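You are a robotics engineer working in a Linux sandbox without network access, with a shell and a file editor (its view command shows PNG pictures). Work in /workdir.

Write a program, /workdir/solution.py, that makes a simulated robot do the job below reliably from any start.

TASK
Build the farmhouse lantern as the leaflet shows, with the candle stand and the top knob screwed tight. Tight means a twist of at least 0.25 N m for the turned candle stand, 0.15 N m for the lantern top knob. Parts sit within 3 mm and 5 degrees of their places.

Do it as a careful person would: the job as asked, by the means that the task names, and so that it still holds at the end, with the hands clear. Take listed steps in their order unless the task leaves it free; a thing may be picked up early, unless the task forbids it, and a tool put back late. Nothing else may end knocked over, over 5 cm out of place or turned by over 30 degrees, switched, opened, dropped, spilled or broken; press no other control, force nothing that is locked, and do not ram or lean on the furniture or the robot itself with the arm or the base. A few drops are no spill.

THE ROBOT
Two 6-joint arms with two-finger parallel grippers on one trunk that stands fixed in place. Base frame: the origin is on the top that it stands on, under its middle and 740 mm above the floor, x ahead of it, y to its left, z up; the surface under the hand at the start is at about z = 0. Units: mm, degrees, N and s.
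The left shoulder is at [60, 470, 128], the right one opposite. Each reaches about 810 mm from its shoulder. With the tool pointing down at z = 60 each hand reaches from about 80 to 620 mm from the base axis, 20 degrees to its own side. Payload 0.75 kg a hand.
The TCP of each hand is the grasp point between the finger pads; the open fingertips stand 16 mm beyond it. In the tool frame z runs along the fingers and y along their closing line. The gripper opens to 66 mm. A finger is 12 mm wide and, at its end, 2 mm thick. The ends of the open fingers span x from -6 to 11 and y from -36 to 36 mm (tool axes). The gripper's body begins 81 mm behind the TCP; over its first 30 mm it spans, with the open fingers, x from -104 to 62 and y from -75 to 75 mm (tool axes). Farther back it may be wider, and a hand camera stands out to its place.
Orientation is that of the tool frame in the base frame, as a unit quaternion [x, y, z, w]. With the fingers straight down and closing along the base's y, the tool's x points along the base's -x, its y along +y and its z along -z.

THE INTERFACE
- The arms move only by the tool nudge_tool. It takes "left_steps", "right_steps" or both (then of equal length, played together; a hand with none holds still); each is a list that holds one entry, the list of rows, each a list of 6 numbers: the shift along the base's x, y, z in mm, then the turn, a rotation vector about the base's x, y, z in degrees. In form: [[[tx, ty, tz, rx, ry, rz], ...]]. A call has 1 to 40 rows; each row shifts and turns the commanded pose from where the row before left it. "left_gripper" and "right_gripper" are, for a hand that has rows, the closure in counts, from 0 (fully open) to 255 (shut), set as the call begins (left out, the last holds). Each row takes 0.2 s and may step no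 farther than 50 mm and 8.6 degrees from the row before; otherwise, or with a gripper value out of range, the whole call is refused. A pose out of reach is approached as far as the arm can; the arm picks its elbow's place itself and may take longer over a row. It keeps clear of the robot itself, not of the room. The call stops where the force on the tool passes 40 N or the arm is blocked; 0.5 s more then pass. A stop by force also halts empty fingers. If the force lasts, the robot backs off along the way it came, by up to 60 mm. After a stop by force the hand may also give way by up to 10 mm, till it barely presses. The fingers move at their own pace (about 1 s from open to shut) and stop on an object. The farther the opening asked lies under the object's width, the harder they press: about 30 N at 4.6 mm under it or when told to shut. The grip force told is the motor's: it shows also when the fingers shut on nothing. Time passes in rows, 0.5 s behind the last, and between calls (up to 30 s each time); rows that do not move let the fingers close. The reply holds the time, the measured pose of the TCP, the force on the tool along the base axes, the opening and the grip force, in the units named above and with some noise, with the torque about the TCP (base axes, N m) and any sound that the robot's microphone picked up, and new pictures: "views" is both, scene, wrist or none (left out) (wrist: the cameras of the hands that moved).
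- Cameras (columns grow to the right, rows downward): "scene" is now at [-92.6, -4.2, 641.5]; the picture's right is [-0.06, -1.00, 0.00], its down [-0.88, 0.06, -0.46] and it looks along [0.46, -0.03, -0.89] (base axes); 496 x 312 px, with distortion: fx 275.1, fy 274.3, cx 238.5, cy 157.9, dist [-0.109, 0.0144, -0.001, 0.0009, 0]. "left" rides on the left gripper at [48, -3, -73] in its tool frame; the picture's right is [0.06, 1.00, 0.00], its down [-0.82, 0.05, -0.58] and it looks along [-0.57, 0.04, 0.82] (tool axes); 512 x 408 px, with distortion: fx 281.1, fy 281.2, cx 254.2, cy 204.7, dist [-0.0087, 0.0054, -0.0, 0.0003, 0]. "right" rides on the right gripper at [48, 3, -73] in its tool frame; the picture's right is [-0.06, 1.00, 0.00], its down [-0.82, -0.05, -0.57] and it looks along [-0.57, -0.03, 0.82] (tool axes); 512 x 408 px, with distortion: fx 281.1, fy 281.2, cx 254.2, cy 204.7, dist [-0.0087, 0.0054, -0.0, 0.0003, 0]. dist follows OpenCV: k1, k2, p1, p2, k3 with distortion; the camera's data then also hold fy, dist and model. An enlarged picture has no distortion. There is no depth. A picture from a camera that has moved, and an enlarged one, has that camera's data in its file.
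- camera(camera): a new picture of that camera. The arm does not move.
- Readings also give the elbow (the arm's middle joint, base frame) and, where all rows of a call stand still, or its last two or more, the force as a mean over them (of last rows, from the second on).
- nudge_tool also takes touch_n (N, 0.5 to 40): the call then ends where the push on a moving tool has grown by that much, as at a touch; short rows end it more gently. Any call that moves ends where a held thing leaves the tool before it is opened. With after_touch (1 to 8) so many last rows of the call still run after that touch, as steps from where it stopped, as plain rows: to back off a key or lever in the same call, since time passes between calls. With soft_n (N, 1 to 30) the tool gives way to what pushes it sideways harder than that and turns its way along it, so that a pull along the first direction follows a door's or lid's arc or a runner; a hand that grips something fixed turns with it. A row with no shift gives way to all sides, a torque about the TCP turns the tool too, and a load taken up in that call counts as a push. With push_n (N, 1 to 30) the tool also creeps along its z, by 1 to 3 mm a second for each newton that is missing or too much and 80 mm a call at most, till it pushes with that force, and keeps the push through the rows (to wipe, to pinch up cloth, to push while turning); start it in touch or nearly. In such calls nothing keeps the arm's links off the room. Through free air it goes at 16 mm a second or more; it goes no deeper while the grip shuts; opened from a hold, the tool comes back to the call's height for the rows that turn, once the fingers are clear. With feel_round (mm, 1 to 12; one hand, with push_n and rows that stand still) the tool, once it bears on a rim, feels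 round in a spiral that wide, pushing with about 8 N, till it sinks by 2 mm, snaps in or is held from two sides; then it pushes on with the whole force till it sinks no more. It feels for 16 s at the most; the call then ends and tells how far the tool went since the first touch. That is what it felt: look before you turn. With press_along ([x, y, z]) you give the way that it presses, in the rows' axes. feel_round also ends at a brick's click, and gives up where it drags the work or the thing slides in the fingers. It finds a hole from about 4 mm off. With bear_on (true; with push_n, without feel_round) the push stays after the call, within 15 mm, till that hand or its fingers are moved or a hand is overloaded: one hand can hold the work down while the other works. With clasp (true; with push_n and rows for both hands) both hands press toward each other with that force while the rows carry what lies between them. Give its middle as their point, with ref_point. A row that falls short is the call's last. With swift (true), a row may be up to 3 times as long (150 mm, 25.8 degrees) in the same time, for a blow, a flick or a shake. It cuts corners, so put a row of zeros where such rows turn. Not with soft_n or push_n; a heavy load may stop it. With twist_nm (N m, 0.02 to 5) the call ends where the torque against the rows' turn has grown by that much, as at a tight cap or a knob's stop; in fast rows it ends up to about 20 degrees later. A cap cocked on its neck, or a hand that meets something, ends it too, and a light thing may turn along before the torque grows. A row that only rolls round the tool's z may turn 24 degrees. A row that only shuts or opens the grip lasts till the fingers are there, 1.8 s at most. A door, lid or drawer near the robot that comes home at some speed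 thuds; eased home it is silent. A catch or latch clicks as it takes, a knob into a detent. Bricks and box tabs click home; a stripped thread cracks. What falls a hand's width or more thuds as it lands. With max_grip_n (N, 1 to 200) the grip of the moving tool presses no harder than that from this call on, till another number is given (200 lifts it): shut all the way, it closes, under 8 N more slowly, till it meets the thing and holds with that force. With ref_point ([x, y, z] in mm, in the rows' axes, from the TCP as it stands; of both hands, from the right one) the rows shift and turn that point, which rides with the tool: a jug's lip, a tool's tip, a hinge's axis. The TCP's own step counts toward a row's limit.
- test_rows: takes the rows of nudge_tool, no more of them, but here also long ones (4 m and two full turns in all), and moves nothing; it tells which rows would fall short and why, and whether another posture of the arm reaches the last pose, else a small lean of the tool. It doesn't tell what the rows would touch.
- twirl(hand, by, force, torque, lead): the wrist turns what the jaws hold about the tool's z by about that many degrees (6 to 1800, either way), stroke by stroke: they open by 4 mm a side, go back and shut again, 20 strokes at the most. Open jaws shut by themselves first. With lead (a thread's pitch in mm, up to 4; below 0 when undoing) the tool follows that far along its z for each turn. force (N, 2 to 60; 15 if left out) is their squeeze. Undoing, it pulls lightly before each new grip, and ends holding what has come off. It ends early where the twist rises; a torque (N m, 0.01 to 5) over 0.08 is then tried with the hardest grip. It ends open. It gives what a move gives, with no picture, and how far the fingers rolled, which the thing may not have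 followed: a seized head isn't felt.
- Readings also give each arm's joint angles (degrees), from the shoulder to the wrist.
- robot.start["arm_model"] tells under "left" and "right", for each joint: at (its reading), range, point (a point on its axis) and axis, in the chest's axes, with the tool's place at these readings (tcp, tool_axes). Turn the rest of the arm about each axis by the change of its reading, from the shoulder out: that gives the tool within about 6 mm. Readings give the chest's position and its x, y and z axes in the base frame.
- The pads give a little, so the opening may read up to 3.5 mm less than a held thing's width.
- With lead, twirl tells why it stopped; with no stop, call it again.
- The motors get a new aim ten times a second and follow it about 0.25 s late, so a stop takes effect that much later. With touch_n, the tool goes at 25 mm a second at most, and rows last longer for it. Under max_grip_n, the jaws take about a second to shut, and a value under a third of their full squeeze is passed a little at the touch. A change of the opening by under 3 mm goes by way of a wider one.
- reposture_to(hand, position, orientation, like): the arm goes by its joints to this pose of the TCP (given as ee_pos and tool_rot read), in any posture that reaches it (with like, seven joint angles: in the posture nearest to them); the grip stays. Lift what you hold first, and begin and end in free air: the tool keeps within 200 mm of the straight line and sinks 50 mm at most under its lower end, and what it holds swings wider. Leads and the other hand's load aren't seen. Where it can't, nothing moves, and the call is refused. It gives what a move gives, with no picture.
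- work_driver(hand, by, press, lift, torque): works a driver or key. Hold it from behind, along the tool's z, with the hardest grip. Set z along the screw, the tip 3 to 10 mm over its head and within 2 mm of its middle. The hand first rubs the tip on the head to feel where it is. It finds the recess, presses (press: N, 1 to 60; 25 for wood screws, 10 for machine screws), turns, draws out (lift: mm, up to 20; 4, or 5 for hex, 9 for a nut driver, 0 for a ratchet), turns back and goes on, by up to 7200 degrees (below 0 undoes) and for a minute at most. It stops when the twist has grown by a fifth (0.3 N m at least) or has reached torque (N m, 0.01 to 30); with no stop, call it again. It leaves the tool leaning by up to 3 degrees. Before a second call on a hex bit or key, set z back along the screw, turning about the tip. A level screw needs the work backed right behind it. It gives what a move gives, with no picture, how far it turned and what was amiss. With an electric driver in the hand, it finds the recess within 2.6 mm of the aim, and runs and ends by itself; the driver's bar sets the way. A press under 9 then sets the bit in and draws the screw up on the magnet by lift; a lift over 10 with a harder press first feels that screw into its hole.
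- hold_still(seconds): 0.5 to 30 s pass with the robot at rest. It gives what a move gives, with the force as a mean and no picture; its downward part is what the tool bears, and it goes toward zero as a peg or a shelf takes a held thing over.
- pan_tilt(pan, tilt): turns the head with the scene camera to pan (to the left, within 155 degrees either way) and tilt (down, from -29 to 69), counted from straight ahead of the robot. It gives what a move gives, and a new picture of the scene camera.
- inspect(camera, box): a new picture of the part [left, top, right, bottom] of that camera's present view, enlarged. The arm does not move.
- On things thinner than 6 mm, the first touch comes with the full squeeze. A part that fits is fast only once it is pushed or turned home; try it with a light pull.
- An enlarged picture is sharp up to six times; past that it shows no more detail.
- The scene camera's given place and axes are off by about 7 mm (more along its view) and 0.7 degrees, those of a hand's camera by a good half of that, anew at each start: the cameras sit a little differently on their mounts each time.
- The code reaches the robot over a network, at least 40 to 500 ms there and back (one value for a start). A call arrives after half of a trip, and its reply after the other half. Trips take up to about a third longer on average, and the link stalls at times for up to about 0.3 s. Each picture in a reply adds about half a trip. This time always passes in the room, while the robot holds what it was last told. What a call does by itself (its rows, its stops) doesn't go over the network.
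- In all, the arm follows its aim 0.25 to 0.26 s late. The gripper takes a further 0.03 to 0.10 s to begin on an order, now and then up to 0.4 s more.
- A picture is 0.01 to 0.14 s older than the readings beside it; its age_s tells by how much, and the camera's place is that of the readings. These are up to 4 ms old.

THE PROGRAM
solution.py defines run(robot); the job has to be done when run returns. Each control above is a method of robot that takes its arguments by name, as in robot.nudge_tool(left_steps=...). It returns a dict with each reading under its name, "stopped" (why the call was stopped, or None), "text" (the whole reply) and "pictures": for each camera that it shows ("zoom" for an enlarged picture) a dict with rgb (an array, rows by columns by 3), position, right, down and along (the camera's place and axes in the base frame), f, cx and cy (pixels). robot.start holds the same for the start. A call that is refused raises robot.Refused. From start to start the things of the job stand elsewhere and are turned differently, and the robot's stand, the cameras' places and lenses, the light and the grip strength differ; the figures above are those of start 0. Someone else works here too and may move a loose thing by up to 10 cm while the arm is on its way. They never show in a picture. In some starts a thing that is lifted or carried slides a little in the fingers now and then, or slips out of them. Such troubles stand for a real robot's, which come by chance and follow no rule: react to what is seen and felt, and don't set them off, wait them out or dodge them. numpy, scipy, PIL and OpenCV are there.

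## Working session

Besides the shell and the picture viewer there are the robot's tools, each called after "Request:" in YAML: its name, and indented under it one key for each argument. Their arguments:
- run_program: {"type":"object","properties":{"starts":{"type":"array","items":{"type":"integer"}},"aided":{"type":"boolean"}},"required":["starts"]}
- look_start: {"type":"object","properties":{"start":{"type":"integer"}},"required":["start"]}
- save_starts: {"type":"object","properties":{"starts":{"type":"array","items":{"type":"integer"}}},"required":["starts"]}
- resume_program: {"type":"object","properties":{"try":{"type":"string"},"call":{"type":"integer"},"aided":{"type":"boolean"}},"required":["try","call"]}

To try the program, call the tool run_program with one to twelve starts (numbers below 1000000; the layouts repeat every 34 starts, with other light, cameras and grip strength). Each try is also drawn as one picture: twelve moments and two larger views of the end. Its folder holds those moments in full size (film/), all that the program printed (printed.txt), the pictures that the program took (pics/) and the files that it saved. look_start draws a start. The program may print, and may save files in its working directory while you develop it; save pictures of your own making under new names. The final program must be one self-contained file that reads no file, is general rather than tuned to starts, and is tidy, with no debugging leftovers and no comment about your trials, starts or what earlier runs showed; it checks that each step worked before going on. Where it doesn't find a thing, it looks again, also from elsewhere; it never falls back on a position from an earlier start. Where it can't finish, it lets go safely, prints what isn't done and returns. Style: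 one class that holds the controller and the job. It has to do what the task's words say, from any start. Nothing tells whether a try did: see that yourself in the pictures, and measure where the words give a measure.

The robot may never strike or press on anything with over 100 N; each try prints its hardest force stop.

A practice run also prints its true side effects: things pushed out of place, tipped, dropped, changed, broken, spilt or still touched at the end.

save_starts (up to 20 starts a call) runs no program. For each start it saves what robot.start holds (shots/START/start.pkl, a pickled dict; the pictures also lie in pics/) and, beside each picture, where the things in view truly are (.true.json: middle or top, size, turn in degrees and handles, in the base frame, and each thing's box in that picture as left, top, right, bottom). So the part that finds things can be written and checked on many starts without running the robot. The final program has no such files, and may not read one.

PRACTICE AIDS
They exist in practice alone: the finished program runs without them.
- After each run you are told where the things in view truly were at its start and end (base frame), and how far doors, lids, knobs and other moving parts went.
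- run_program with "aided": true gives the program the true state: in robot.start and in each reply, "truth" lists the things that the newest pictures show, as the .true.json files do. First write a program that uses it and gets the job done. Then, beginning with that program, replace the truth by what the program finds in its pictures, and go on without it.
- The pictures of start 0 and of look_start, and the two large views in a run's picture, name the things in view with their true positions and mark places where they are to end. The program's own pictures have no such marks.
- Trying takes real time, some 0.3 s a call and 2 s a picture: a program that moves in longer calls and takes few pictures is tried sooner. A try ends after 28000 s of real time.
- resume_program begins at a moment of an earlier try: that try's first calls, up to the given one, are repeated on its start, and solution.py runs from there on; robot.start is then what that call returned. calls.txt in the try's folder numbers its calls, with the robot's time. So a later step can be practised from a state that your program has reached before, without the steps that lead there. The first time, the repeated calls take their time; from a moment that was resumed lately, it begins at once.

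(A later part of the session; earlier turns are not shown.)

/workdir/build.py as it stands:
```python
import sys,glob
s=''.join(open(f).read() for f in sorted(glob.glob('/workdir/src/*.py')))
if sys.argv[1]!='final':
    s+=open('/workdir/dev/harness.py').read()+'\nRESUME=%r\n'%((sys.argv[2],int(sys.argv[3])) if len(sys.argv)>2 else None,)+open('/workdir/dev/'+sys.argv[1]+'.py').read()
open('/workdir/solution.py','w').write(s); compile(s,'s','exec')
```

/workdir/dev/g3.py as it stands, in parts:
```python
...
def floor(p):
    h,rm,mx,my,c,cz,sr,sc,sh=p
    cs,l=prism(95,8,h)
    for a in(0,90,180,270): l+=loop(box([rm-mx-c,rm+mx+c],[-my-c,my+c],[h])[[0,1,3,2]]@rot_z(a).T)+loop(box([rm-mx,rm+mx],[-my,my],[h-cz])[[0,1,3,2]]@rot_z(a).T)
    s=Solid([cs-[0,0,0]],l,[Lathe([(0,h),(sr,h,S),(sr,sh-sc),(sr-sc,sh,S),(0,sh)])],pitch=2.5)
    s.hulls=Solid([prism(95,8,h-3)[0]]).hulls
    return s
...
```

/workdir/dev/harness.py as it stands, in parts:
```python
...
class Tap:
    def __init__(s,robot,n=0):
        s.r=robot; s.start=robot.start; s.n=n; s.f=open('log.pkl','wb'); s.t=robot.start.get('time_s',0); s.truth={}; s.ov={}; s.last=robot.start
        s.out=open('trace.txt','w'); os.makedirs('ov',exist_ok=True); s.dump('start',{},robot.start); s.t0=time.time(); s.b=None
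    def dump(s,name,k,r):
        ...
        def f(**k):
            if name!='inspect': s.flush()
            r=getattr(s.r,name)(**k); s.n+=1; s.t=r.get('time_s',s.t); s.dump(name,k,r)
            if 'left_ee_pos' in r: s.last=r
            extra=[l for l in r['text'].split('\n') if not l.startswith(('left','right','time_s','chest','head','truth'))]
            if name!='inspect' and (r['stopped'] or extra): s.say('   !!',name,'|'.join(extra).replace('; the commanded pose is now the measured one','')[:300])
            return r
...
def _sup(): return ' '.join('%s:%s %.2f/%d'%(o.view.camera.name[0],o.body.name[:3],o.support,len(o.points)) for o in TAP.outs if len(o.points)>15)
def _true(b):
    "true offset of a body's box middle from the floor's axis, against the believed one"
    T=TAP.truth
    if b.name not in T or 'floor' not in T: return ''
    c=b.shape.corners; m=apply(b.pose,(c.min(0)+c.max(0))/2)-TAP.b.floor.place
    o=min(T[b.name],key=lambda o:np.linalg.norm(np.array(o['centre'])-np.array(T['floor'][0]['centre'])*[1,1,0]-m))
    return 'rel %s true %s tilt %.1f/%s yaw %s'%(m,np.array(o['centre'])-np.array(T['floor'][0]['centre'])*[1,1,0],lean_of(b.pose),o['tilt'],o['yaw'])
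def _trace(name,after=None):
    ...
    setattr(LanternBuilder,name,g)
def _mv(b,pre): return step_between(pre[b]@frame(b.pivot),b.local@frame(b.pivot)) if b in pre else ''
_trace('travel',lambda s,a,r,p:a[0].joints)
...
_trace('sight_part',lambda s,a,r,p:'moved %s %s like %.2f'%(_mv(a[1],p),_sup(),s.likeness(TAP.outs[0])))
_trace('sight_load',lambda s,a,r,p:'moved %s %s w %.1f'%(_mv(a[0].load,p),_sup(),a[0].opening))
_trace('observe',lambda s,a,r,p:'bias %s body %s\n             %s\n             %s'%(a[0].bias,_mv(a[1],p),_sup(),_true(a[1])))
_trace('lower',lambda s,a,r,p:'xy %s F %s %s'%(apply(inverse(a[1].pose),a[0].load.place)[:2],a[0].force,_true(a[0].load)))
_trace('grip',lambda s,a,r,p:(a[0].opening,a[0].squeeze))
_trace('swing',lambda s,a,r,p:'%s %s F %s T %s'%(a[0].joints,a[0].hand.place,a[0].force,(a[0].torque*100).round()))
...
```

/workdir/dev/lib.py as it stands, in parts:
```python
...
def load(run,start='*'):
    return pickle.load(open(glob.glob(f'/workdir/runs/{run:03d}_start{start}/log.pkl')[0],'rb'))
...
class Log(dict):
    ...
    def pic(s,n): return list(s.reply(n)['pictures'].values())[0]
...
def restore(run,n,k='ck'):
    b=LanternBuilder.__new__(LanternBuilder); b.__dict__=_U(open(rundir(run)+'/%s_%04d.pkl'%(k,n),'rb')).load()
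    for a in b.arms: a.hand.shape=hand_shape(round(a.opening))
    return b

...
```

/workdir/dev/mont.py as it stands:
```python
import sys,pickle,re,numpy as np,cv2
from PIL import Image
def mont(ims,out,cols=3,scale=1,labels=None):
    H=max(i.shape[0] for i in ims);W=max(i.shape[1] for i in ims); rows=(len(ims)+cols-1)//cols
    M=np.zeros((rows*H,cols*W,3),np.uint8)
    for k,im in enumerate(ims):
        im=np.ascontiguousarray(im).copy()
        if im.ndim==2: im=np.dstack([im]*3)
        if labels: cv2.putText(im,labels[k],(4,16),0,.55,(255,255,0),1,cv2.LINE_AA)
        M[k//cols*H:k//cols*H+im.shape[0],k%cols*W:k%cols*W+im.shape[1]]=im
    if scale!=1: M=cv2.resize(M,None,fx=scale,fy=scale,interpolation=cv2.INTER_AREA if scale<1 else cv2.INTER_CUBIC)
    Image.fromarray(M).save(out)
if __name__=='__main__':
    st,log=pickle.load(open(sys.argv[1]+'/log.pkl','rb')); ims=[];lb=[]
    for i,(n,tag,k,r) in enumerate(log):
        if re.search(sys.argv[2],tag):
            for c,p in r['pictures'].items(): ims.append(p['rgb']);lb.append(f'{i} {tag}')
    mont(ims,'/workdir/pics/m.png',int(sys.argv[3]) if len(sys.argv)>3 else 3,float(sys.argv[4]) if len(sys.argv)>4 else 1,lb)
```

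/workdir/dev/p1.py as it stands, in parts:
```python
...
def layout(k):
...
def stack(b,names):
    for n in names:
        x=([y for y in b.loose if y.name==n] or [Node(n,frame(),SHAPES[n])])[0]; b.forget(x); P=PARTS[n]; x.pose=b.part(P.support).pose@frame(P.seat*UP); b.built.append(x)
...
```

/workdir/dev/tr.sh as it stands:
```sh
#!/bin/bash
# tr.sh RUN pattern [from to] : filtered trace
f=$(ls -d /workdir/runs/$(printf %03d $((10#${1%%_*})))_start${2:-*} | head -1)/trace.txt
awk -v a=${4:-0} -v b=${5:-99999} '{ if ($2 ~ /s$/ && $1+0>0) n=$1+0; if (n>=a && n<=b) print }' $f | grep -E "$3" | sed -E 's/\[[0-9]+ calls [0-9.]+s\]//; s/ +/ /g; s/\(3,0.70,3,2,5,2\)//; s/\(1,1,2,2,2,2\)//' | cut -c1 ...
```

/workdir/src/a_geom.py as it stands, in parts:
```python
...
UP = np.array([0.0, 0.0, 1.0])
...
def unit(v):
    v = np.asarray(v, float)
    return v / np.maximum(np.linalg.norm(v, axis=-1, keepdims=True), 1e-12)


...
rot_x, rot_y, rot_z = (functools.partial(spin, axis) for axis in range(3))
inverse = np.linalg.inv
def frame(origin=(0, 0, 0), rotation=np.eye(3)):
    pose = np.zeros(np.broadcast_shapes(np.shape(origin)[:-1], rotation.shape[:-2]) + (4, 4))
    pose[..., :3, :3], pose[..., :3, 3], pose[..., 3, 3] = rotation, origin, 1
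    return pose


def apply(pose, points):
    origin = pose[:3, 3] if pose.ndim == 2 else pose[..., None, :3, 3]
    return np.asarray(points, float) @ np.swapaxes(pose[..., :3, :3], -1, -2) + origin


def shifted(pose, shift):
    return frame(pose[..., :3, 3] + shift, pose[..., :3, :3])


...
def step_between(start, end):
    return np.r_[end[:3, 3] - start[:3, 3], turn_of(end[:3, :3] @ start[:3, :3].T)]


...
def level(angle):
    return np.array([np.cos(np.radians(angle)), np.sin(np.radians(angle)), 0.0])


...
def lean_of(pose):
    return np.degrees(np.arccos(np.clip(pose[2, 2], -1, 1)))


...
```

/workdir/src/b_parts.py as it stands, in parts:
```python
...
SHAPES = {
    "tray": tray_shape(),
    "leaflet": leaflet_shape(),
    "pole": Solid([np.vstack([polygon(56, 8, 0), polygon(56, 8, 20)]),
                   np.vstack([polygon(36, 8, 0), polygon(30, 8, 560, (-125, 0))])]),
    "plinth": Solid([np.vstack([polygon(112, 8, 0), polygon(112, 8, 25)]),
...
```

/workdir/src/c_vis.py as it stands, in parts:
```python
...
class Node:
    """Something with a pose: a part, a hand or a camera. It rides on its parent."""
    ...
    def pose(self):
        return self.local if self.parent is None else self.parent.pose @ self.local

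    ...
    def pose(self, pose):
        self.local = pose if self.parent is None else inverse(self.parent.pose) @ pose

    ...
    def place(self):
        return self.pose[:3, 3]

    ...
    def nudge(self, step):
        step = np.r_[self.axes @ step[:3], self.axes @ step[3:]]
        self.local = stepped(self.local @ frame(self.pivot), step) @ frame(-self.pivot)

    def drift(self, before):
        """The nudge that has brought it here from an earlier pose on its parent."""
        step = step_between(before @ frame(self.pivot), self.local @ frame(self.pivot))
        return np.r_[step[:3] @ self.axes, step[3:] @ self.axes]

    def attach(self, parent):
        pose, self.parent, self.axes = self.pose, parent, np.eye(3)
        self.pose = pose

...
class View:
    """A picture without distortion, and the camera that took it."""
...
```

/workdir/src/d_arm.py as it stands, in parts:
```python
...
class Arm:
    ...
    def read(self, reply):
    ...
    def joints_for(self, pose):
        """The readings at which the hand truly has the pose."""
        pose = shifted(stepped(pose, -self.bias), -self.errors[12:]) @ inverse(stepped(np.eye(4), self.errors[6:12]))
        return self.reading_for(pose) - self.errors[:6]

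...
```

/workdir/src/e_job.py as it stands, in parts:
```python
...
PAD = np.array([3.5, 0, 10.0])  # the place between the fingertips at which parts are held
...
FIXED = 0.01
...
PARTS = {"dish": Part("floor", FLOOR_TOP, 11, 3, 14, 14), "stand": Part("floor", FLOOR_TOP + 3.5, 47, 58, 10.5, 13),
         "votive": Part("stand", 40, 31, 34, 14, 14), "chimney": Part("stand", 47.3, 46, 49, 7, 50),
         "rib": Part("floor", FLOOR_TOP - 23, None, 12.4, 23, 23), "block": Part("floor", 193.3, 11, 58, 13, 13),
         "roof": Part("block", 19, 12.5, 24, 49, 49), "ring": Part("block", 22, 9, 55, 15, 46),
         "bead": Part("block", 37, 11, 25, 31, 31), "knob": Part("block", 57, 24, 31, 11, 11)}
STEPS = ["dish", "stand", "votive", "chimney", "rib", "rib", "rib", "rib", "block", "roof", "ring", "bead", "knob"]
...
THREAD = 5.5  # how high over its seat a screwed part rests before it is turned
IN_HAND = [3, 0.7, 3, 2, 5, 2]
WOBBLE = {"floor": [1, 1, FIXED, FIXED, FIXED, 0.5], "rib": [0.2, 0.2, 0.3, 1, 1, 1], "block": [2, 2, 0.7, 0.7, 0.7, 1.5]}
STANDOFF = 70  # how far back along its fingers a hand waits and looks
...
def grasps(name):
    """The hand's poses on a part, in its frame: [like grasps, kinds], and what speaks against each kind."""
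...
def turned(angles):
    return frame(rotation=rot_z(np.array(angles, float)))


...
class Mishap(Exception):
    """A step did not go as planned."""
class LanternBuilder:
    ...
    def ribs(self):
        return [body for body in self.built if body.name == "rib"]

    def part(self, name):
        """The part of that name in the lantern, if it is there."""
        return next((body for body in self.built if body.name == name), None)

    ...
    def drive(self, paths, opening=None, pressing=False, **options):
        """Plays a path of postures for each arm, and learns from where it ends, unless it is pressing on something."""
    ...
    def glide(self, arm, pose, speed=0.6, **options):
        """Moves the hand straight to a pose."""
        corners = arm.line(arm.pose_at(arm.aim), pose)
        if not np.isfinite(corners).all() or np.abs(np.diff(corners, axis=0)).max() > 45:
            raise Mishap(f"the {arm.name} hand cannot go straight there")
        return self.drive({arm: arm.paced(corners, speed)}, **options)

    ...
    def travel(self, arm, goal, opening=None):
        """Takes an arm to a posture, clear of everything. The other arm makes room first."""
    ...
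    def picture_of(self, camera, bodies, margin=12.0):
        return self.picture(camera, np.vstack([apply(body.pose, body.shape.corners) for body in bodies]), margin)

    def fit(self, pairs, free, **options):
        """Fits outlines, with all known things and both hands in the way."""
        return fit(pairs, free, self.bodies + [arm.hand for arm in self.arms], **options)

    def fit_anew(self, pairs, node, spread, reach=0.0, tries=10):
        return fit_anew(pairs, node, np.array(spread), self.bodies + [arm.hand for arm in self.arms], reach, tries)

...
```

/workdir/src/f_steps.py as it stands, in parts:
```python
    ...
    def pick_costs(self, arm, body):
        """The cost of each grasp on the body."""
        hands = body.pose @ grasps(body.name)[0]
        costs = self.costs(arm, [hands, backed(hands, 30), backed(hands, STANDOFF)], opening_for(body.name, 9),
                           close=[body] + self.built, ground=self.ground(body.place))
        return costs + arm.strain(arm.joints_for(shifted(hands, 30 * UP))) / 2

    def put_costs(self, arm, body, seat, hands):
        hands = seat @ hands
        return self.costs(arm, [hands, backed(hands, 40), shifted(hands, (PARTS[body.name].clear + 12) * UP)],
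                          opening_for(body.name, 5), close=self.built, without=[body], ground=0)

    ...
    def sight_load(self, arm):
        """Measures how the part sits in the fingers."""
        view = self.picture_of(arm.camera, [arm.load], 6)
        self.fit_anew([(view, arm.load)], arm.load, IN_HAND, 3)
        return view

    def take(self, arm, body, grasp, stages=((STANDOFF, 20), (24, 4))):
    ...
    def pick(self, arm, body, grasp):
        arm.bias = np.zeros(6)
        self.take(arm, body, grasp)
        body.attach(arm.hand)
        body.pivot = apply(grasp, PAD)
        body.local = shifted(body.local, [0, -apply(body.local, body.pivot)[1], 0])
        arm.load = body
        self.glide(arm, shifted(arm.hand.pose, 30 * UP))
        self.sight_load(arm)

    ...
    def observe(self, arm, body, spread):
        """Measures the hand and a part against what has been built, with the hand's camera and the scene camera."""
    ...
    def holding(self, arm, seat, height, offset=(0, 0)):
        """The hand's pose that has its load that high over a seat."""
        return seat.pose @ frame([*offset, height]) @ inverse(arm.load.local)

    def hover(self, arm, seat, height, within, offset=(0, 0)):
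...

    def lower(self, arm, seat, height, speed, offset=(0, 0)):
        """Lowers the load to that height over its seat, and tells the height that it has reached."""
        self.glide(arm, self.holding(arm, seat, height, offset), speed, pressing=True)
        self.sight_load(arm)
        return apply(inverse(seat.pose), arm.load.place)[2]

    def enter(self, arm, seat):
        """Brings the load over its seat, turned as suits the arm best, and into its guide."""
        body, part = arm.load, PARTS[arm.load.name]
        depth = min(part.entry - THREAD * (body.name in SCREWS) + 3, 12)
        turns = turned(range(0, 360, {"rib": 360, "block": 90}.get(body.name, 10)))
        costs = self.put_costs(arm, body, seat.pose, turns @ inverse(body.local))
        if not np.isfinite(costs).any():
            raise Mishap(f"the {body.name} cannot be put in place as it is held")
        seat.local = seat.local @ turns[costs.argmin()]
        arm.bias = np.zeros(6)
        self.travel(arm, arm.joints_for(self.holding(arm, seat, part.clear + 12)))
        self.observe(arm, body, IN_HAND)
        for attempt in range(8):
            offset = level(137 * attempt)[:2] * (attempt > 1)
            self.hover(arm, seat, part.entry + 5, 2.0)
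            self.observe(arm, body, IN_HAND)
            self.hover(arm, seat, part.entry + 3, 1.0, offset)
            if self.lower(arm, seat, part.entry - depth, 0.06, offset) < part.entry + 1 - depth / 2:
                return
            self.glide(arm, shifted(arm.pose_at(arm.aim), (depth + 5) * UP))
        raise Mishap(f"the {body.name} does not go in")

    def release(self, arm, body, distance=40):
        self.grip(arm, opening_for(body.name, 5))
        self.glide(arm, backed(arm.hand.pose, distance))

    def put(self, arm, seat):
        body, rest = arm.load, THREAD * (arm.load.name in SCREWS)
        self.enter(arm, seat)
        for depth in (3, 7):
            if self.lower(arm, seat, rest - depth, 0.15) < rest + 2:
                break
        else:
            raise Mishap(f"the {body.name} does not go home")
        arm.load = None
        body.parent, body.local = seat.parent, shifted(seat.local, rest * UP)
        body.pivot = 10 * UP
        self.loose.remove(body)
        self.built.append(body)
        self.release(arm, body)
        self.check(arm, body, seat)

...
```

```bash
cd /workdir && cat > dev/p3.py <<'E'
# rib grasps: foot visibility against cost
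from p1 import *
H,dr=grasps('rib'); tab=np.array(list(itertools.product((42, 50, 60, 72, 90, 110), range(40, 131, 10), (0, 1)))); tab=np.vstack([tab,tab])
foot=apply(inverse(H[0]),[[0,0,-8]])[:,0]; ang=np.degrees(np.arctan2(48-foot[:,0],foot[:,2]+73))
for k in map(int,sys.argv[1:]):
    b=layout(k); stack(b,STEPS[:4]); ribs=sorted([x for x in b.loose if x.name=='rib'],key=lambda r:r.place[1])
    pk=np.max([b.pick_costs(b.left,r)[0] for r in (ribs[0],ribs[-1])],axis=0); ok=np.flatnonzero(np.isfinite(pk)); out=[]; keep=list(b.built)
    for az in range(0,360,15):
        b.floor.pose=frame(b.floor.place,rot_z(az)); M=b.floor.pose@turned([0,90,180,270])@frame([74,0,6])
        b.built=keep+[Node('rib',M[j],SHAPES['rib']) for j in (1,2,3)]
        c=pk[ok]+dr[ok]+1.5*b.put_costs(b.left,ribs[0],M[0],H[:,ok])[0]; i=ok[c.argmin()]; v=np.where(ang[ok]>0,c,np.inf); j=ok[v.argmin()]
        if c.min()<9: out.append('%d:%.0f(%d,%d,%d)/%.0f(%d,%d,%d)'%(az,c.min(),*tab[i,:2],i>=120,v.min(),*tab[j,:2],j>=120))
    print(k,b.floor.place[:2],' '.join(out),flush=True)
E
cd dev && (python3 p3.py 0 1 2 3 4 5 6 7 8 > /tmp/a.txt & python3 p3.py 9 10 11 12 13 14 15 16 > /tmp/b.txt; wait); cat /tmp/a.txt /tmp/b.txt
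```

```text
0 [384.   6.] 120:6(42,70,0)/inf(42,60,0) 135:1(50,80,0)/inf(42,60,0) 150:2(50,80,0)/inf(42,60,0) 165:3(50,80,0)/inf(42,60,0) 180:5(50,70,0)/inf(42,60,0) 195:7(60,70,0)/inf(42,60,0) 240:5(42,70,0)/inf(42,60,0) 255:3(50,80,0)/inf(42,60,0) 270:2(50,80,0)/inf(42,60,0)
1 [392. -12.] 135:1(60,80,0)/inf(42,60,0) 150:2(60,80,0)/inf(42,60,0) 165:3(60,80,0)/13(60,60,1) 180:4(50,70,0)/11(60,60,1) 195:7(60,70,0)/9(60,60,1) 225:9(42,70,0)/14(60,60,1) 240:5(42,70,0)/8(60,60,1) 255:3(50,80,0)/7(60,60,1) 270:3(50,80,0)/7(60,60,1)
2 [287. 127.] 105:5(42,70,0)/inf(42,60,0) 120:3(50,70,0)/inf(42,60,0) 135:3(72,80,0)/inf(42,60,0) 150:3(72,80,0)/inf(42,60,0) 165:4(60,70,0)/inf(42,60,0) 180:6(60,70,0)/inf(42,60,0) 195:9(60,70,0)/inf(42,60,0) 240:7(42,70,0)/inf(42,60,0) 255:5(50,80,0)/inf(42,60,0) 270:4(50,80,0)/inf(42,60,0) 285:3(50,80,0)/inf(42,60,0) 300:2(50,80,0)/inf(42,60,0) 315:5(50,70,0)/inf(42,60,0)
3 [180. -90.] 105:2(50,80,0)/8(60,60,1) 120:1(50,80,0)/6(60,60,1) 135:2(50,80,0)/7(60,60,1) 150:3(50,80,0)/7(60,60,1) 165:6(60,70,0)/inf(42,60,0)
4 [303.  66.] 105:4(42,70,0)/7(60,60,1) 120:1(50,70,0)/4(60,60,1) 135:1(50,70,0)/4(60,60,1) 150:2(50,70,0)/4(60,60,1) 165:3(50,70,0)/5(60,60,1) 180:4(60,70,0)/6(60,60,1) 195:7(60,70,0)/8(60,60,1) 225:7(42,70,0)/8(60,60,1) 240:4(42,70,0)/6(60,60,1) 255:3(42,70,0)/5(60,60,1) 270:2(42,70,0)/5(60,60,1) 285:1(42,70,0)/4(60,60,1) 300:3(60,70,0)/12(60,60,1)
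5 [333.  87.] 120:1(42,70,0)/inf(42,60,0) 135:1(50,70,0)/inf(42,60,0) 150:1(50,70,0)/inf(42,60,0) 165:2(50,70,0)/inf(42,60,0) 180:4(60,70,0)/inf(42,60,0) 195:6(60,70,0)/inf(42,60,0) 240:5(42,70,0)/inf(42,60,0) 255:3(42,70,0)/inf(42,60,0) 270:2(42,70,0)/inf(42,60,0) 285:1(42,70,0)/inf(42,60,0) 300:2(50,70,0)/inf(42,60,0)
6 [311.   9.] 105:7(42,70,0)/12(60,60,1) 120:1(50,70,0)/4(60,60,1) 135:1(50,70,0)/4(60,60,1) 150:1(50,70,0)/4(60,60,1) 165:2(50,70,0)/5(60,60,1) 180:4(60,70,0)/5(60,60,1) 195:8(60,70,0)/14(60,60,1) 225:6(42,70,0)/7(60,60,1) 240:3(42,70,0)/5(60,60,1) 255:2(42,70,0)/4(60,60,1) 270:1(42,70,0)/4(60,60,1) 285:3(60,70,0)/5(60,60,1)
7 [368. 125.] 120:4(50,70,0)/inf(42,60,0) 135:3(50,70,0)/inf(42,60,0) 150:3(72,80,0)/inf(42,60,0) 165:3(50,70,0)/inf(42,60,0) 180:5(60,70,0)/inf(42,60,0) 195:7(60,70,0)/inf(42,60,0) 240:8(42,70,0)/inf(42,60,0) 255:5(42,70,0)/inf(42,60,0) 270:4(50,80,0)/inf(42,60,0) 285:3(50,80,0)/inf(42,60,0) 300:2(50,80,0)/inf(42,60,0) 315:6(60,70,0)/inf(42,60,0)
8 [404.  39.] 135:1(50,70,0)/4(60,60,1) 150:1(50,70,0)/4(60,60,1) 165:2(50,70,0)/4(60,60,1) 180:3(50,70,0)/4(60,60,1) 195:5(60,70,0)/5(60,60,1) 240:5(42,70,0)/inf(42,60,0) 255:3(50,70,0)/inf(42,60,0) 270:1(42,70,0)/4(60,60,1) 285:2(50,70,0)/5(60,60,1)
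9 [263.  11.] 105:4(42,70,0)/11(60,60,1) 120:2(60,80,0)/inf(42,60,0) 135:3(60,80,0)/inf(42,60,0) 150:3(50,70,0)/inf(42,60,0) 165:5(60,70,0)/inf(42,60,0) 180:7(60,70,0)/inf(42,60,0) 225:7(42,70,0)/9(60,60,1) 240:5(42,70,0)/8(60,60,1) 270:7(60,60,1)/7(60,60,1) 285:5(60,70,0)/8(60,60,1)
10 [334.  93.] 120:1(42,70,0)/inf(42,60,0) 135:1(50,70,0)/inf(42,60,0) 150:1(50,70,0)/inf(42,60,0) 165:2(50,70,0)/inf(42,60,0) 180:4(60,70,0)/inf(42,60,0) 195:6(60,70,0)/inf(42,60,0) 240:5(42,70,0)/inf(42,60,0) 255:3(42,70,0)/inf(42,60,0) 270:2(42,70,0)/inf(42,60,0) 285:1(42,70,0)/inf(42,60,0) 300:2(50,70,0)/inf(42,60,0)
11 [379.  90.] 120:4(42,70,0)/inf(42,60,0) 135:2(60,80,0)/inf(42,60,0) 150:2(60,80,0)/inf(42,60,0) 165:3(60,80,0)/inf(42,60,0) 180:4(50,80,0)/inf(42,60,0) 195:7(60,70,0)/inf(42,60,0) 240:7(42,70,0)/inf(42,60,0) 255:5(50,80,0)/inf(42,60,0) 270:3(50,80,0)/inf(42,60,0) 285:2(50,80,0)/inf(42,60,0) 300:4(50,70,0)/inf(42,60,0)
12 [393. -23.] 135:1(42,70,0)/4(60,60,1) 150:1(50,70,0)/3(60,60,1) 165:1(50,70,0)/4(60,60,1) 180:3(50,70,0)/4(60,60,1) 195:5(60,70,0)/6(60,60,1) 225:7(42,70,0)/10(60,60,1) 240:4(60,70,0)/5(60,60,1) 255:2(50,70,0)/inf(42,60,0) 270:2(50,70,0)/7(60,60,1)
13 [389.  54.] 120:5(42,70,0)/inf(42,60,0) 135:1(50,70,0)/inf(42,60,0) 150:1(50,70,0)/inf(42,60,0) 165:2(50,70,0)/inf(42,60,0) 180:3(50,70,0)/inf(42,60,0) 195:5(60,70,0)/inf(42,60,0) 240:5(42,70,0)/inf(42,60,0) 255:3(42,70,0)/inf(42,60,0) 270:2(42,70,0)/inf(42,60,0) 285:1(42,70,0)/inf(42,60,0)
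14 [344. 146.] 120:4(60,70,0)/inf(42,60,0) 135:3(72,80,0)/inf(42,60,0) 150:3(72,80,0)/inf(42,60,0) 165:4(72,80,0)/inf(42,60,0) 180:5(60,70,0)/inf(42,60,0) 195:7(60,70,0)/inf(42,60,0) 240:8(42,70,0)/inf(42,60,0) 255:5(50,80,0)/inf(42,60,0) 270:4(50,80,0)/inf(42,60,0) 285:3(50,80,0)/inf(42,60,0) 300:4(72,80,0)/inf(42,60,0) 315:4(60,70,0)/inf(42,60,0)
15 [372.  -6.] 120:5(42,70,0)/20(60,60,1) 135:1(60,80,0)/inf(42,60,0) 150:2(60,80,0)/inf(42,60,0) 165:3(60,80,0)/inf(42,60,0) 180:5(50,70,0)/12(60,60,1) 195:7(60,70,0)/10(60,60,1) 225:8(42,70,0)/13(60,60,1) 240:5(42,70,0)/8(60,60,1) 255:3(50,80,0)/7(60,60,1) 270:2(50,80,0)/7(60,60,1)
16 [233.  89.] 90:7(42,70,0)/11(60,60,1) 105:3(50,70,0)/inf(42,60,0) 120:3(72,80,0)/inf(42,60,0) 135:3(72,80,0)/inf(42,60,0) 150:4(60,70,0)/13(60,60,1) 165:5(60,70,0)/inf(42,60,0) 180:7(60,70,0)/inf(42,60,0) 225:8(42,70,0)/10(60,60,1) 240:5(50,80,0)/8(60,60,1) 255:4(42,70,0)/10(60,60,1) 300:4(60,70,0)/12(60,60,1)
```

```bash
cd /workdir && python3 - <<'E'
import re
p='src/f_steps.py'; s=open(p).read()
s=s.replace('''        """Measures how the part sits in the fingers."""
        view = self.picture_of(arm.camera, [arm.load], 6)
        self.fit_anew([(view, arm.load)], arm.load, IN_HAND, 3)
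        return view
''','''        """Measures how the part sits in the fingers. Only a clearly better match counts as a slip."""
        body, view = arm.load, self.picture_of(arm.camera, [arm.load], 6)
        kept = match(self.fit([(view, body)], {body: STEADY}, widths=(1.0, 0.6, 0.35))), body.local
        if match(self.fit_anew([(view, body)], body, IN_HAND, 3)) < kept[0] + 0.06:
            body.local = kept[1]
        return view
''')
s=s.replace('''        body.local = shifted(body.local, [0, -apply(body.local, body.pivot)[1], 0])
''','''        along = unit(grasp[2, :3] * [1, 0, 1])
        body.axes = np.c_[np.cross([0, 1, 0], along), [0, 1, 0], along]
        drift, body.local = body.drift(inverse(grasp)), inverse(grasp)
        body.nudge(drift * [1, 0, 1, 0, 1, 0])
''')
s=s.replace('''    def lower(self, arm, seat, height, speed, offset=(0, 0)):
        """Lowers the load to that height over its seat, and tells the height that it has reached."""
        self.glide(arm, self.holding(arm, seat, height, offset), speed, pressing=True)
        self.sight_load(arm)
        return apply(inverse(seat.pose), arm.load.place)[2]
''','''    def height_over(self, arm, seat):
        self.sight_load(arm)
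        return apply(inverse(seat.pose), arm.load.place)[2]

    def lower(self, arm, seat, height, speed, offset=(0, 0)):
        """Lowers the load toward that height over its seat, and tells the height that it has reached."""
        self.glide(arm, self.holding(arm, seat, height, offset), speed, pressing=True)
        return self.height_over(arm, seat)

    def wiggle(self, arm, seat, height, angle, offset=(0, 0)):
        """Turns the load to and fro while it is aimed at that height, so that it slides down a chamfer."""
        angles = angle * np.sin(np.arange(1, 17) * np.pi / 4)
        poses = seat.pose @ frame([*offset, height], rot_z(angles)) @ inverse(arm.load.local)
        self.drive({arm: arm.joints_for(poses)}, pressing=True)
        return self.height_over(arm, seat)
''')
s=s.replace('''            if self.lower(arm, seat, part.entry - depth, 0.06, offset) < part.entry + 1 - depth / 2:
                return
''','''            low, inside = part.entry - depth, part.entry + 1 - depth / 2
            if self.lower(arm, seat, low, 0.06, offset) < inside or self.wiggle(arm, seat, low, 4, offset) < inside:
                return
''')
s=s.replace('''        body.parent, body.local = seat.parent, shifted(seat.local, rest * UP)
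        body.pivot = 10 * UP
''','''        body.attach(seat.parent)
        body.local, body.pivot = shifted(seat.local, rest * UP), 10 * UP
''')
open(p,'w').write(s)
p='src/e_job.py'; s=open(p).read()
s=s.replace('''IN_HAND = [3, 0.7, 3, 2, 5, 2]
''','''# How far a part may be off in the fingers: across its axis, along their closing line and along its axis.
IN_HAND = [3, 0.4, 3, 2, 5, FIXED]
STEADY = [0.3, 0.3, 0.3, 1.5, 0.3, FIXED]
''')
open(p,'w').write(s)
p='dev/harness.py'; s=open(p).read()
s=s.replace('''_trace('grip',''','''_trace('wiggle',lambda s,a,r,p:'xy %s F %s %s'%(apply(inverse(a[1].pose),a[0].load.place)[:2],a[0].force,_true(a[0].load)))
_trace('grip',''')
s=s.replace('''_trace('sight_load',lambda s,a,r,p:'moved %s %s w %.1f'%(_mv(a[0].load,p),_sup(),a[0].opening))''','''_trace('sight_load',lambda s,a,r,p:'moved %s %s w %.1f match %s'%(_mv(a[0].load,p),_sup(),a[0].opening,'%.2f %.2f'%(TAP.m[-13],TAP.m[-1]) if len(TAP.m)>12 else ''))
_match=match
def match(o):
    m=_match(o); TAP.m=TAP.m[-20:]+[m]; return m''')
s=s.replace("s.t0=time.time(); s.b=None","s.t0=time.time(); s.b=None; s.m=[]")
s=s.replace("def _mv(b,pre): return step_between(pre[b]@frame(b.pivot),b.local@frame(b.pivot)) if b in pre else ''","def _mv(b,pre): return b.drift(pre[b]) if b in pre else ''")
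open(p,'w').write(s)
E
sed -i 's/s\/\\(3,0.70,3,2,5,2\\)\/\/;/s\/\\(3,0.40,3,2,5,0.01\\)\/\/;/' dev/tr.sh
cat > dev/t9.py <<'E'
from lib import *
L=Log('017_9')
for k,calls in((352,(352,354,358,363,366,374,377,385,387)),(408,(409,412,416,421,424,430,433,440,443,448))):
    b=restore('017_9',k,'rk'); arm=b.left; body=arm.load; H=grasps('rib')[0][0]
    grasp=H[np.argmin([np.linalg.norm(step_between(h,inverse(body.local))) for h in H])]
    along = unit(grasp[2, :3] * [1, 0, 1]); body.axes = np.c_[np.cross([0, 1, 0], along), [0, 1, 0], along]
    drift, body.local = body.drift(inverse(grasp)), inverse(grasp); print('grasp',apply(grasp,PAD),180-lean_of(grasp),'drift',drift); body.nudge(drift * [1, 0, 1, 0, 1, 0])
    for n in calls:
        arm.read([L[m][2] for m in range(n,0,-1) if m in L and 'left_ee_pos' in L[m][2]][0])
        view=View(L.pic(n),arm.camera)
        kept = match(b.fit([(view, body)], {body: STEADY}, widths=(1.0, 0.6, 0.35))), body.local; d0=body.drift(inverse(grasp))
        m=match(b.fit_anew([(view, body)], body, IN_HAND, 3)); print(n,'steady %.2f'%kept[0],d0,'loose %.2f'%m,body.drift(inverse(grasp)))
        if m<kept[0]+.06: body.local=kept[1]
E
cd dev && python3 t9.py
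```

```text
grasp [-1.26  0.   42.  ] 60.29423492740497 drift [ 2.13  0.    0.29 -0.3  -0.08 -0.07]
352 steady 0.65 [ 2.07 -0.91  0.34  0.12 -0.09  0.  ] loose 0.65 [ 1.68 -0.92 -0.61  0.29  0.25 -0.  ]
354 steady 0.40 [ 2.07 -0.73 -0.02  2.58  0.26 -0.  ] loose 0.61 [ 0.82 -0.75 -0.07  2.6   7.23 -0.16]
358 steady 0.56 [ 0.85 -0.76 -0.16  2.69  7.34 -0.16] loose 0.56 [ 2.38 -0.85  3.27  2.01  6.79 -0.19]
363 steady 0.57 [ 0.97 -0.58 -0.13  3.66  7.49 -0.1 ] loose 0.57 [ 1.42 -0.53 -0.45  3.77  8.17 -0.11]
366 steady 0.54 [ 1.08 -0.58 -0.21  3.41  7.59 -0.12] loose 0.58 [ 2.23 -0.76  2.52  2.83  7.78 -0.16]
374 steady 0.52 [ 1.16 -0.55 -0.22  3.84  7.78 -0.09] loose 0.57 [ 1.23 -0.55 -0.54  3.9   9.16 -0.14]
377 steady 0.53 [ 1.24 -0.54 -0.27  3.8   7.89 -0.1 ] loose 0.56 [ 2.15 -0.83  3.24  2.98  8.56 -0.18]
385 steady 0.54 [ 1.31 -0.56 -0.27  3.61  8.06 -0.12] loose 0.58 [ 1.02 -0.57 -0.49  3.65  9.56 -0.17]
387 steady 0.53 [ 1.42 -0.64 -0.3   3.5   8.18 -0.13] loose 0.57 [ 0.98 -0.6  -1.06  3.67  9.28 -0.15]
grasp [-7.9  0.  72. ] 80.37918454696042 drift [-0.39  0.    0.37 -0.25  0.12 -0.13]
409 steady 0.23 [-0.26 -0.33  0.25 -0.47  0.14 -0.  ] loose 0.57 [ 0.17 -0.51  1.11 -2.4   0.01 -0.  ]
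412 steady 0.51 [ 0.49 -0.66  1.11 -2.28  0.43  0.01] loose 0.63 [ 1.81 -0.59  2.48 -2.34  0.98  0.02]
416 steady 0.58 [ 1.9  -0.61  2.48 -2.34  1.06  0.02] loose 0.60 [ 1.53 -0.67  0.43 -2.    1.88  0.04]
421 steady 0.55 [ 2.05 -0.46  2.48 -3.61  1.25  0.01] loose 0.62 [ 1.71 -0.06 -1.39 -3.74  0.63 -0.01]
424 steady 0.60 [ 1.68 -0.04 -1.42 -3.66  0.65 -0.01] loose 0.62 [ 1.48  0.08  0.6  -4.06  0.07 -0.03]
430 steady 0.60 [ 1.69 -0.05 -1.44 -3.68  0.72 -0.01] loose 0.62 [ 1.17  0.11  0.87 -4.17  0.06 -0.03]
433 steady 0.60 [ 1.67 -0.02 -1.43 -3.62  0.69 -0.01] loose 0.64 [ 1.27  0.1   0.71 -4.11 -0.17 -0.04]
440 steady 0.59 [ 1.73 -0.07 -1.43 -3.68  0.76 -0.01] loose 0.62 [ 1.16 -0.55 -0.55 -3.04  2.49  0.05]
443 steady 0.58 [ 1.64 -0.07 -1.46 -3.64  0.72 -0.01] loose 0.64 [ 1.39  0.11  1.   -4.13 -0.18 -0.04]
448 steady 0.40 [ 1.5  -0.42 -1.4  -3.73  0.92 -0.  ] loose 0.64 [ 1.14  0.1   0.24 -4.78  0.13 -0.04]
```

```bash
cd /workdir && python3 - <<'E'
p='src/f_steps.py'; s=open(p).read()
s=s.replace('''        kept = match(self.fit([(view, body)], {body: STEADY}, widths=(1.0, 0.6, 0.35))), body.local
        if match(self.fit_anew([(view, body)], body, IN_HAND, 3)) < kept[0] + 0.06:
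''','''        kept = match(self.fit_anew([(view, body)], body, STEADY, tries=6)), body.local
        if match(self.fit_anew([(view, body)], body, IN_HAND, 3)) < kept[0] + 0.08:
''')
a=s.index('    def wiggle('); b=s.index('    def release(')
s=s[:a]+'''    def wiggle(self, arm, seat, height, offset):
        """Turns the load to and fro while it is aimed at that height, so that it slides down a chamfer."""
        poses = seat.pose @ frame([*offset, height], rot_z(4 * np.sin(np.arange(1, 17) * np.pi / 4)))
        self.drive({arm: arm.joints_for(poses @ inverse(arm.load.local))}, pressing=True)
        return self.height_over(arm, seat)

    def sink(self, arm, seat, height, enough, speed, offset):
        """Whether the load, aimed at a height over its seat, gets down far enough."""
        return (self.lower(arm, seat, height, speed, offset) < enough
                or self.wiggle(arm, seat, height - 2, offset) < enough)

    def enter(self, arm, seat, rest):
        """Brings the load over its seat, turned as suits the arm best, and down its guide till it rests."""
        body, part = arm.load, PARTS[arm.load.name]
        depth = min(part.entry - rest + 3, 12)
        turns = turned(range(0, 360, {"rib": 360, "block": 90}.get(body.name, 10)))
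        costs = self.put_costs(arm, body, seat.pose, turns @ inverse(body.local))
        if not np.isfinite(costs).any():
            raise Mishap(f"the {body.name} cannot be put in place as it is held")
        seat.local = seat.local @ turns[costs.argmin()]
        arm.bias = np.zeros(6)
        self.travel(arm, arm.joints_for(self.holding(arm, seat, part.clear + 12)))
        self.observe(arm, body, IN_HAND)
        for attempt in range(8):
            offset = level(137 * attempt)[:2] * (attempt > 1) * attempt / 3
            self.hover(arm, seat, part.entry + 5, 2.0)
            self.observe(arm, body, IN_HAND)
            self.hover(arm, seat, part.entry + 3, 1.0, offset)
            if (self.sink(arm, seat, part.entry - depth, part.entry + 1 - 0.6 * depth, 0.06, offset)
                    and self.sink(arm, seat, rest - 4, rest + 2, 0.15, offset)):
                return
            self.glide(arm, self.holding(arm, seat, part.entry + 5, offset), 0.3)
        raise Mishap(f"the {body.name} does not go in")

'''+s[b:]
s=s.replace('''        self.enter(arm, seat)
        for depth in (3, 7):
            if self.lower(arm, seat, rest - depth, 0.15) < rest + 2:
                break
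        else:
            raise Mishap(f"the {body.name} does not go home")
''','''        self.enter(arm, seat, rest)
''')
s=s.replace("def lower(self, arm, seat, height, speed, offset=(0, 0)):","def lower(self, arm, seat, height, speed, offset):")
open(p,'w').write(s)
p='src/e_job.py'; s=open(p).read()
s=s.replace("STEADY = [0.3, 0.3, 0.3, 1.5, 0.3, FIXED]","STEADY = [0.3, 0.3, 0.3, 2, 0.3, FIXED]")
open(p,'w').write(s)
p='dev/t9.py'; s=open(p).read()
s=s.replace("b.fit([(view, body)], {body: STEADY}, widths=(1.0, 0.6, 0.35))","b.fit_anew([(view, body)], body, STEADY, tries=6)").replace("+.06","+.08")
open(p,'w').write(s)
E
cd dev && python3 t9.py; cd .. && python3 build.py x4 016_start9 342
```

```text
grasp [-1.26  0.   42.  ] 60.29423492740497 drift [ 2.13  0.    0.29 -0.3  -0.08 -0.07]
352 steady 0.65 [ 2.07 -0.91  0.33  0.12 -0.09  0.  ] loose 0.65 [ 1.73 -0.92 -0.64  0.3   0.21 -0.  ]
354 steady 0.39 [ 2.06 -0.73 -0.02  2.61  0.27 -0.  ] loose 0.60 [ 0.83 -0.74 -0.09  2.6   7.2  -0.16]
358 steady 0.56 [ 0.85 -0.75 -0.19  2.7   7.3  -0.16] loose 0.55 [ 2.44 -0.85  3.24  2.03  6.78 -0.19]
363 steady 0.56 [ 0.97 -0.57 -0.16  3.67  7.46 -0.1 ] loose 0.58 [ 1.27 -0.55 -0.42  3.75  8.22 -0.12]
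366 steady 0.55 [ 1.09 -0.58 -0.23  3.42  7.55 -0.12] loose 0.59 [ 2.35 -0.75  2.46  2.86  7.77 -0.16]
374 steady 0.52 [ 1.16 -0.55 -0.24  3.85  7.74 -0.1 ] loose 0.57 [ 1.25 -0.55 -0.55  3.91  9.19 -0.14]
377 steady 0.52 [ 1.27 -0.54 -0.25  3.79  7.84 -0.1 ] loose 0.56 [ 2.11 -0.84  3.31  2.96  8.58 -0.18]
385 steady 0.54 [ 1.36 -0.54 -0.23  3.63  8.01 -0.12] loose 0.59 [ 1.   -0.57 -0.54  3.66  9.55 -0.17]
387 steady 0.54 [ 1.46 -0.64 -0.27  3.49  8.13 -0.13] loose 0.57 [ 1.08 -0.6  -1.01  3.66  9.23 -0.16]
grasp [-7.9  0.  72. ] 80.37918454696042 drift [-0.39  0.    0.37 -0.25  0.12 -0.13]
409 steady 0.56 [-0.31 -0.51  0.34 -2.3   0.16 -0.  ] loose 0.58 [ 0.28 -0.48  2.47 -2.67 -0.54 -0.02]
412 steady 0.50 [ 0.02 -0.68  0.32 -2.19  0.64  0.01] loose 0.64 [ 1.64 -0.6   2.3  -2.31  1.12  0.02]
416 steady 0.58 [ 1.74 -0.61  2.28 -2.31  1.23  0.02] loose 0.61 [-3.15 -0.51  2.75 -3.39 -0.26 -0.02]
421 steady 0.54 [ 1.88 -0.47  2.28 -3.58  1.42  0.01] loose 0.62 [ 1.61  0.08  1.12 -4.23 -0.07 -0.05]
424 steady 0.62 [ 1.6   0.1   1.11 -4.14 -0.09 -0.05] loose 0.63 [ 1.48  0.11  1.1  -4.17 -0.18 -0.05]
430 steady 0.64 [ 1.52  0.13  1.13 -4.19 -0.11 -0.05] loose 0.63 [ 1.26  0.11  0.91 -4.16  0.07 -0.04]
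433 steady 0.64 [ 1.49  0.12  1.13 -4.15 -0.17 -0.05] loose 0.64 [ 1.36  0.12  1.18 -4.19 -0.32 -0.06]
440 steady 0.61 [ 1.53  0.07  1.12 -4.22 -0.17 -0.05] loose 0.62 [ 2.14 -0.53  1.1  -3.33  1.64  0.01]
443 steady 0.66 [ 1.51  0.11  1.12 -4.14 -0.19 -0.05] loose 0.64 [ 1.2   0.13  1.44 -4.22 -0.14 -0.05]
448 steady 0.66 [ 1.46  0.16  1.1  -4.91 -0.19 -0.05] loose 0.66 [ 1.11  0.19  1.4  -5.03 -0.38 -0.06]
```

Request:
resume_program:
  try: "016_start9"
  call: 342
  aided: true

```text
start 9: the program ran to its end; ended at 1087 s after 206 calls; force stops 0; side effects: lantern rib1 is still touched; picture: runs/018_start9/film.png
truly, at the start (base frame, mm): lantern floor middle [263.0, 11.0, 22.0], turned -166.0 degrees; small glass dish middle [408.0, -270.0, 12.0], turned 0.0 degrees; flameless votive middle [599.0, -274.0, 29.0], turned -176.0 degrees; glass chimney middle [278.0, -155.0, 31.0], turned 86.0 degrees; lantern rib middle [320.0, 366.0, 13.0], turned -90.0 degrees; lantern rib middle [328.0, 319.0, 13.0], turned -90.0 degrees; lantern rib middle [320.0, 272.0, 13.0], turned -90.0 degrees; lantern rib middle [328.0, 225.0, 13.0], turned -90.0 degrees; lantern crown block middle [298.0, -284.0, 38.0], turned 146.0 degrees; tin lantern roof middle [219.0, -424.0, 13.0], turned -120.0 degrees; boxwood ring middle [380.0, -170.0, 7.0], turned -55.0 degrees; large spacer bead middle [445.0, -89.0, 10.0], turned 24.0 degrees; turned candle stand middle [204.0, -308.0, 31.0], turned -136.0 degrees; lantern top knob middle [222.0, 498.0, 20.0], turned 40.0 degrees; lantern parts tray middle [320.0, -335.0, 7.0], turned -90.0 degrees; lantern rib tray middle [320.0, 295.0, 7.0], turned -90.0 degrees
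truly, at the end (base frame, mm): lantern floor middle [284.0, 37.0, 22.0], turned 20.0 degrees; small glass dish middle [283.0, 36.0, 37.0], turned -128.0 degrees; flameless votive middle [284.0, 38.0, 101.0], turned 115.0 degrees; glass chimney middle [284.0, 38.0, 111.0], turned 54.0 degrees; lantern rib middle [320.0, 366.0, 13.0], turned -90.0 degrees; lantern rib middle [303.0, 4.0, 133.0], turned -68.0 degrees; lantern rib middle [269.0, 79.0, 106.0], turned 110.0 degrees; lantern rib middle [242.0, 22.0, 106.0], turned -160.0 degrees; lantern crown block middle [298.0, -284.0, 38.0], turned 146.0 degrees; tin lantern roof middle [219.0, -424.0, 13.0], turned -121.0 degrees; boxwood ring middle [380.0, -170.0, 7.0], turned -55.0 degrees; large spacer bead middle [445.0, -89.0, 10.0], turned 24.0 degrees; turned candle stand middle [284.0, 37.0, 60.0], turned 26.0 degrees; lantern top knob middle [222.0, 498.0, 20.0], turned 40.0 degrees; lantern leaflet middle [596.0, 5.0, 133.0], turned -91.0 degrees; lantern parts tray middle [320.0, -335.0, 7.0], turned -90.0 degrees
EXC Mishap('the rib does not go in')
```

```bash
cd /workdir && W=200 dev/tr.sh 18 9 'lower|wiggle|check|MISHAP|best_carry|turn_floor|!!|CHECK'
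```

```text
 343 699s best_carry rib (rib,rib,rib,rib) -> (4.44,left,[-2.3 -6.9 50. ],rib) 
 364 746s lower left rib 11 0.06 -> 16.09 xy [0. 0.6] F [0.2 0.1 1.6] rel [ -5.7 -45.2 122. ] true [ -3. -45. 122.] tilt 0.3/2 yaw -99.0
 366 749s lower left rib -4.00 0.15 -> 2.71 xy [0. 0.5] F [0.4 0.5 0.5] rel [ -6.6 -45.4 108.7] true [ -4. -45. 109.] tilt 0.4/1 yaw -99.0
 368 754s wiggle left rib -6.00 [0. 0.] -> 0.12 xy [1.1 0. ] F [ 0.2 -0.4 0.1] rel [ -6.4 -46.1 106. ] true [ -7. -46. 106.] tilt 0.3/0 yaw -98.0
 373 758s check left rib rib -> [ 0.2 1. -0.5] 
 373 758s ==== CHECKPOINT rib real 99s
 382 791s turn_floor 45 -> [294.0, 44.0, 60.0] y45.0 t0 floor [294.0, 44.0, 22.0] y40.0 t0
 382 791s best_carry rib (rib,rib,rib) -> (2.58,left,[-9.3 -9.2 77. ],rib) 
 403 831s lower left rib 11 0.06 -> 13.42 xy [0.6 0.1] F [-3.8 1.3 0.3] rel [-29.8 36.5 119.6] true [-29. 36. 119.] tilt 0.3/1 yaw 129.0
 405 834s lower left rib -4.00 0.15 -> 0.43 xy [0.1 0.1] F [-0.5 0.7 3.1] rel [-29. 36. 106.5] true [-29. 36. 106.] tilt 0.2/1 yaw 129.0
 410 838s check left rib rib -> [-0.6 -2.3 -0.5] 
 410 838s ==== CHECKPOINT rib real 203s
 424 871s turn_floor 30 -> [282.0, 41.0, 60.0] y25.0 t0 floor [282.0, 41.0, 22.0] y20.0 t0
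 424 871s best_carry rib (rib,rib) -> (3.25,left,[-3.7 -9.2 55.1],rib) 
 446 920s lower left rib 11 0.06 -> 11.23 xy [ 0.5 -2.7] F [-0.2 -2.2 -1.1] rel [ 13.6 -44.2 117.1] true [ 15. -43. 116.] tilt 0.2/0 yaw -69.0
 448 923s lower left rib -4.00 0.15 -> 5.21 xy [ 1. -0.7] F [-1.6 -0.1 3. ] rel [ 9.9 -43.8 110.3] true [ 15. -43. 106.] tilt 3.1/0 yaw -69.0
 450 928s wiggle left rib -6.00 [0. 0.] -> 6.36 xy [ 1.6 -0.7] F [-2.5 6.9 6.5] rel [ 10.4 -45.2 111.7] true [ 17. -45. 106.] tilt 3.1/1 yaw -69.0
 461 945s lower left rib 11 0.06 -> 12.10 xy [-1.2 -0.2] F [-0.4 -0.2 -5.8] rel [ 15.7 -42.4 118.2] true [ 20. -45. 115.] tilt 0.3/3 yaw -70.0
 463 948s lower left rib -4.00 0.15 -> 8.56 xy [-0.8 -0.5] F [-2.5 10. 1.1] rel [ 15.7 -45.8 115.3] true [ 20. -47. 112.] tilt 1.9/4 yaw -70.0
 465 953s wiggle left rib -6.00 [-0. 0.] -> 7.75 xy [ 0.4 -0.6] F [-1.3 -3.7 1.1] rel [ 14.8 -46.4 114.3] true [ 18. -47. 111.] tilt 1.6/3 yaw -70.0
 479 973s lower left rib 11 0.06 -> 22.37 xy [-2. 0.2] F [-0.2 2.9 -8.2] rel [ 16. -44.3 129.1] true [ 22. -46. 126.] tilt 1.7/4 yaw -70.0
 481 978s wiggle left rib 9 [ 0. -0.7] -> 30.89 xy [-0.8 1.4] F [-0.4 5.7 -4.9] rel [ 17.8 -44.7 137.6] true [ 21. -46. 134.] tilt 1.7/4 yaw -70.0
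 495 999s lower left rib 11 0.06 -> 25.27 xy [1.4 1.5] F [-1.7 7.4 10.5] rel [ 16. -45.2 131.4] true [ 20. -40. 129.] tilt 1.1/2 yaw -69.0
 497 1004s wiggle left rib 9 [0.6 0.8] -> 25.18 xy [4.3 2.4] F [-0.7 8.5 9.7] rel [ 16.9 -46. 130.7] true [ 21. -41. 129.] tilt 1.4/2 yaw -69.0
 508 1020s lower left rib 11 0.06 -> 25.91 xy [-0.4 0.9] F [-1.9 4.6 10.5] rel [ 15.5 -43.4 132. ] true [ 21. -38. 129.] tilt 1.0/1 yaw -67.0
 510 1025s wiggle left rib 9 [-1.3 -0.2] -> 25.65 xy [2.5 1.2] F [-0.4 0.7 10.7] rel [ 15.7 -44.2 131.1] true [ 20. -39. 128.] tilt 1.5/2 yaw -67.0
 520 1039s lower left rib 11 0.06 -> 23.67 xy [ 1.9 -0.7] F [-1.9 8.2 9.3] rel [ 15.3 -45.4 129.6] true [ 22. -39. 128.] tilt 0.7/1 yaw -67.0
 522 1044s wiggle left rib 9 [ 1.4 -1. ] -> 23.77 xy [ 3.9 -0.4] F [-1.2 7.6 8.9] rel [ 15.6 -46.2 129.4] true [ 22. -39. 128.] tilt 1.1/2 yaw -67.0
 532 1058s lower left rib 11 0.06 -> 19.89 xy [-0.3 2.1] F [-2.3 0.4 1.5] rel [ 18.2 -42. 125.8] true [ 27. -31. 128.] tilt 0.1/2 yaw -68.0
 534 1063s wiggle left rib 9 [-0.4 2. ] -> 19.69 xy [ 1.4 -0.3] F [-1.3 7.6 1.7] rel [ 16.2 -43.2 125.3] true [ 26. -32. 128.] tilt 0.8/3 yaw -68.0
 545 1079s lower left rib 11 0.06 -> 20.57 xy [-0. -2.4] F [-1.1 5. 4.9] rel [ 13.7 -43.2 126.3] true [ 19. -32. 128.] tilt 0.4/3 yaw -68.0
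 547 1084s wiggle left rib 9 [-1.2 -2. ] -> 20.51 xy [ 1.9 -2.4] F [-0.2 3.4 5.9] rel [ 13. -44.4 126. ] true [ 19. -33. 127.] tilt 1.2/4 yaw -68.0
 548 1087s put left rib MISHAP the rib does not go in
 for i in range(4): carry(b,'rib'); checkpoint(b,'rib')
 c,arm,g,seat=b.best_carry(d,b.seats(name)); b.pick(arm,d,g); b.put(arm,seat); return d
```

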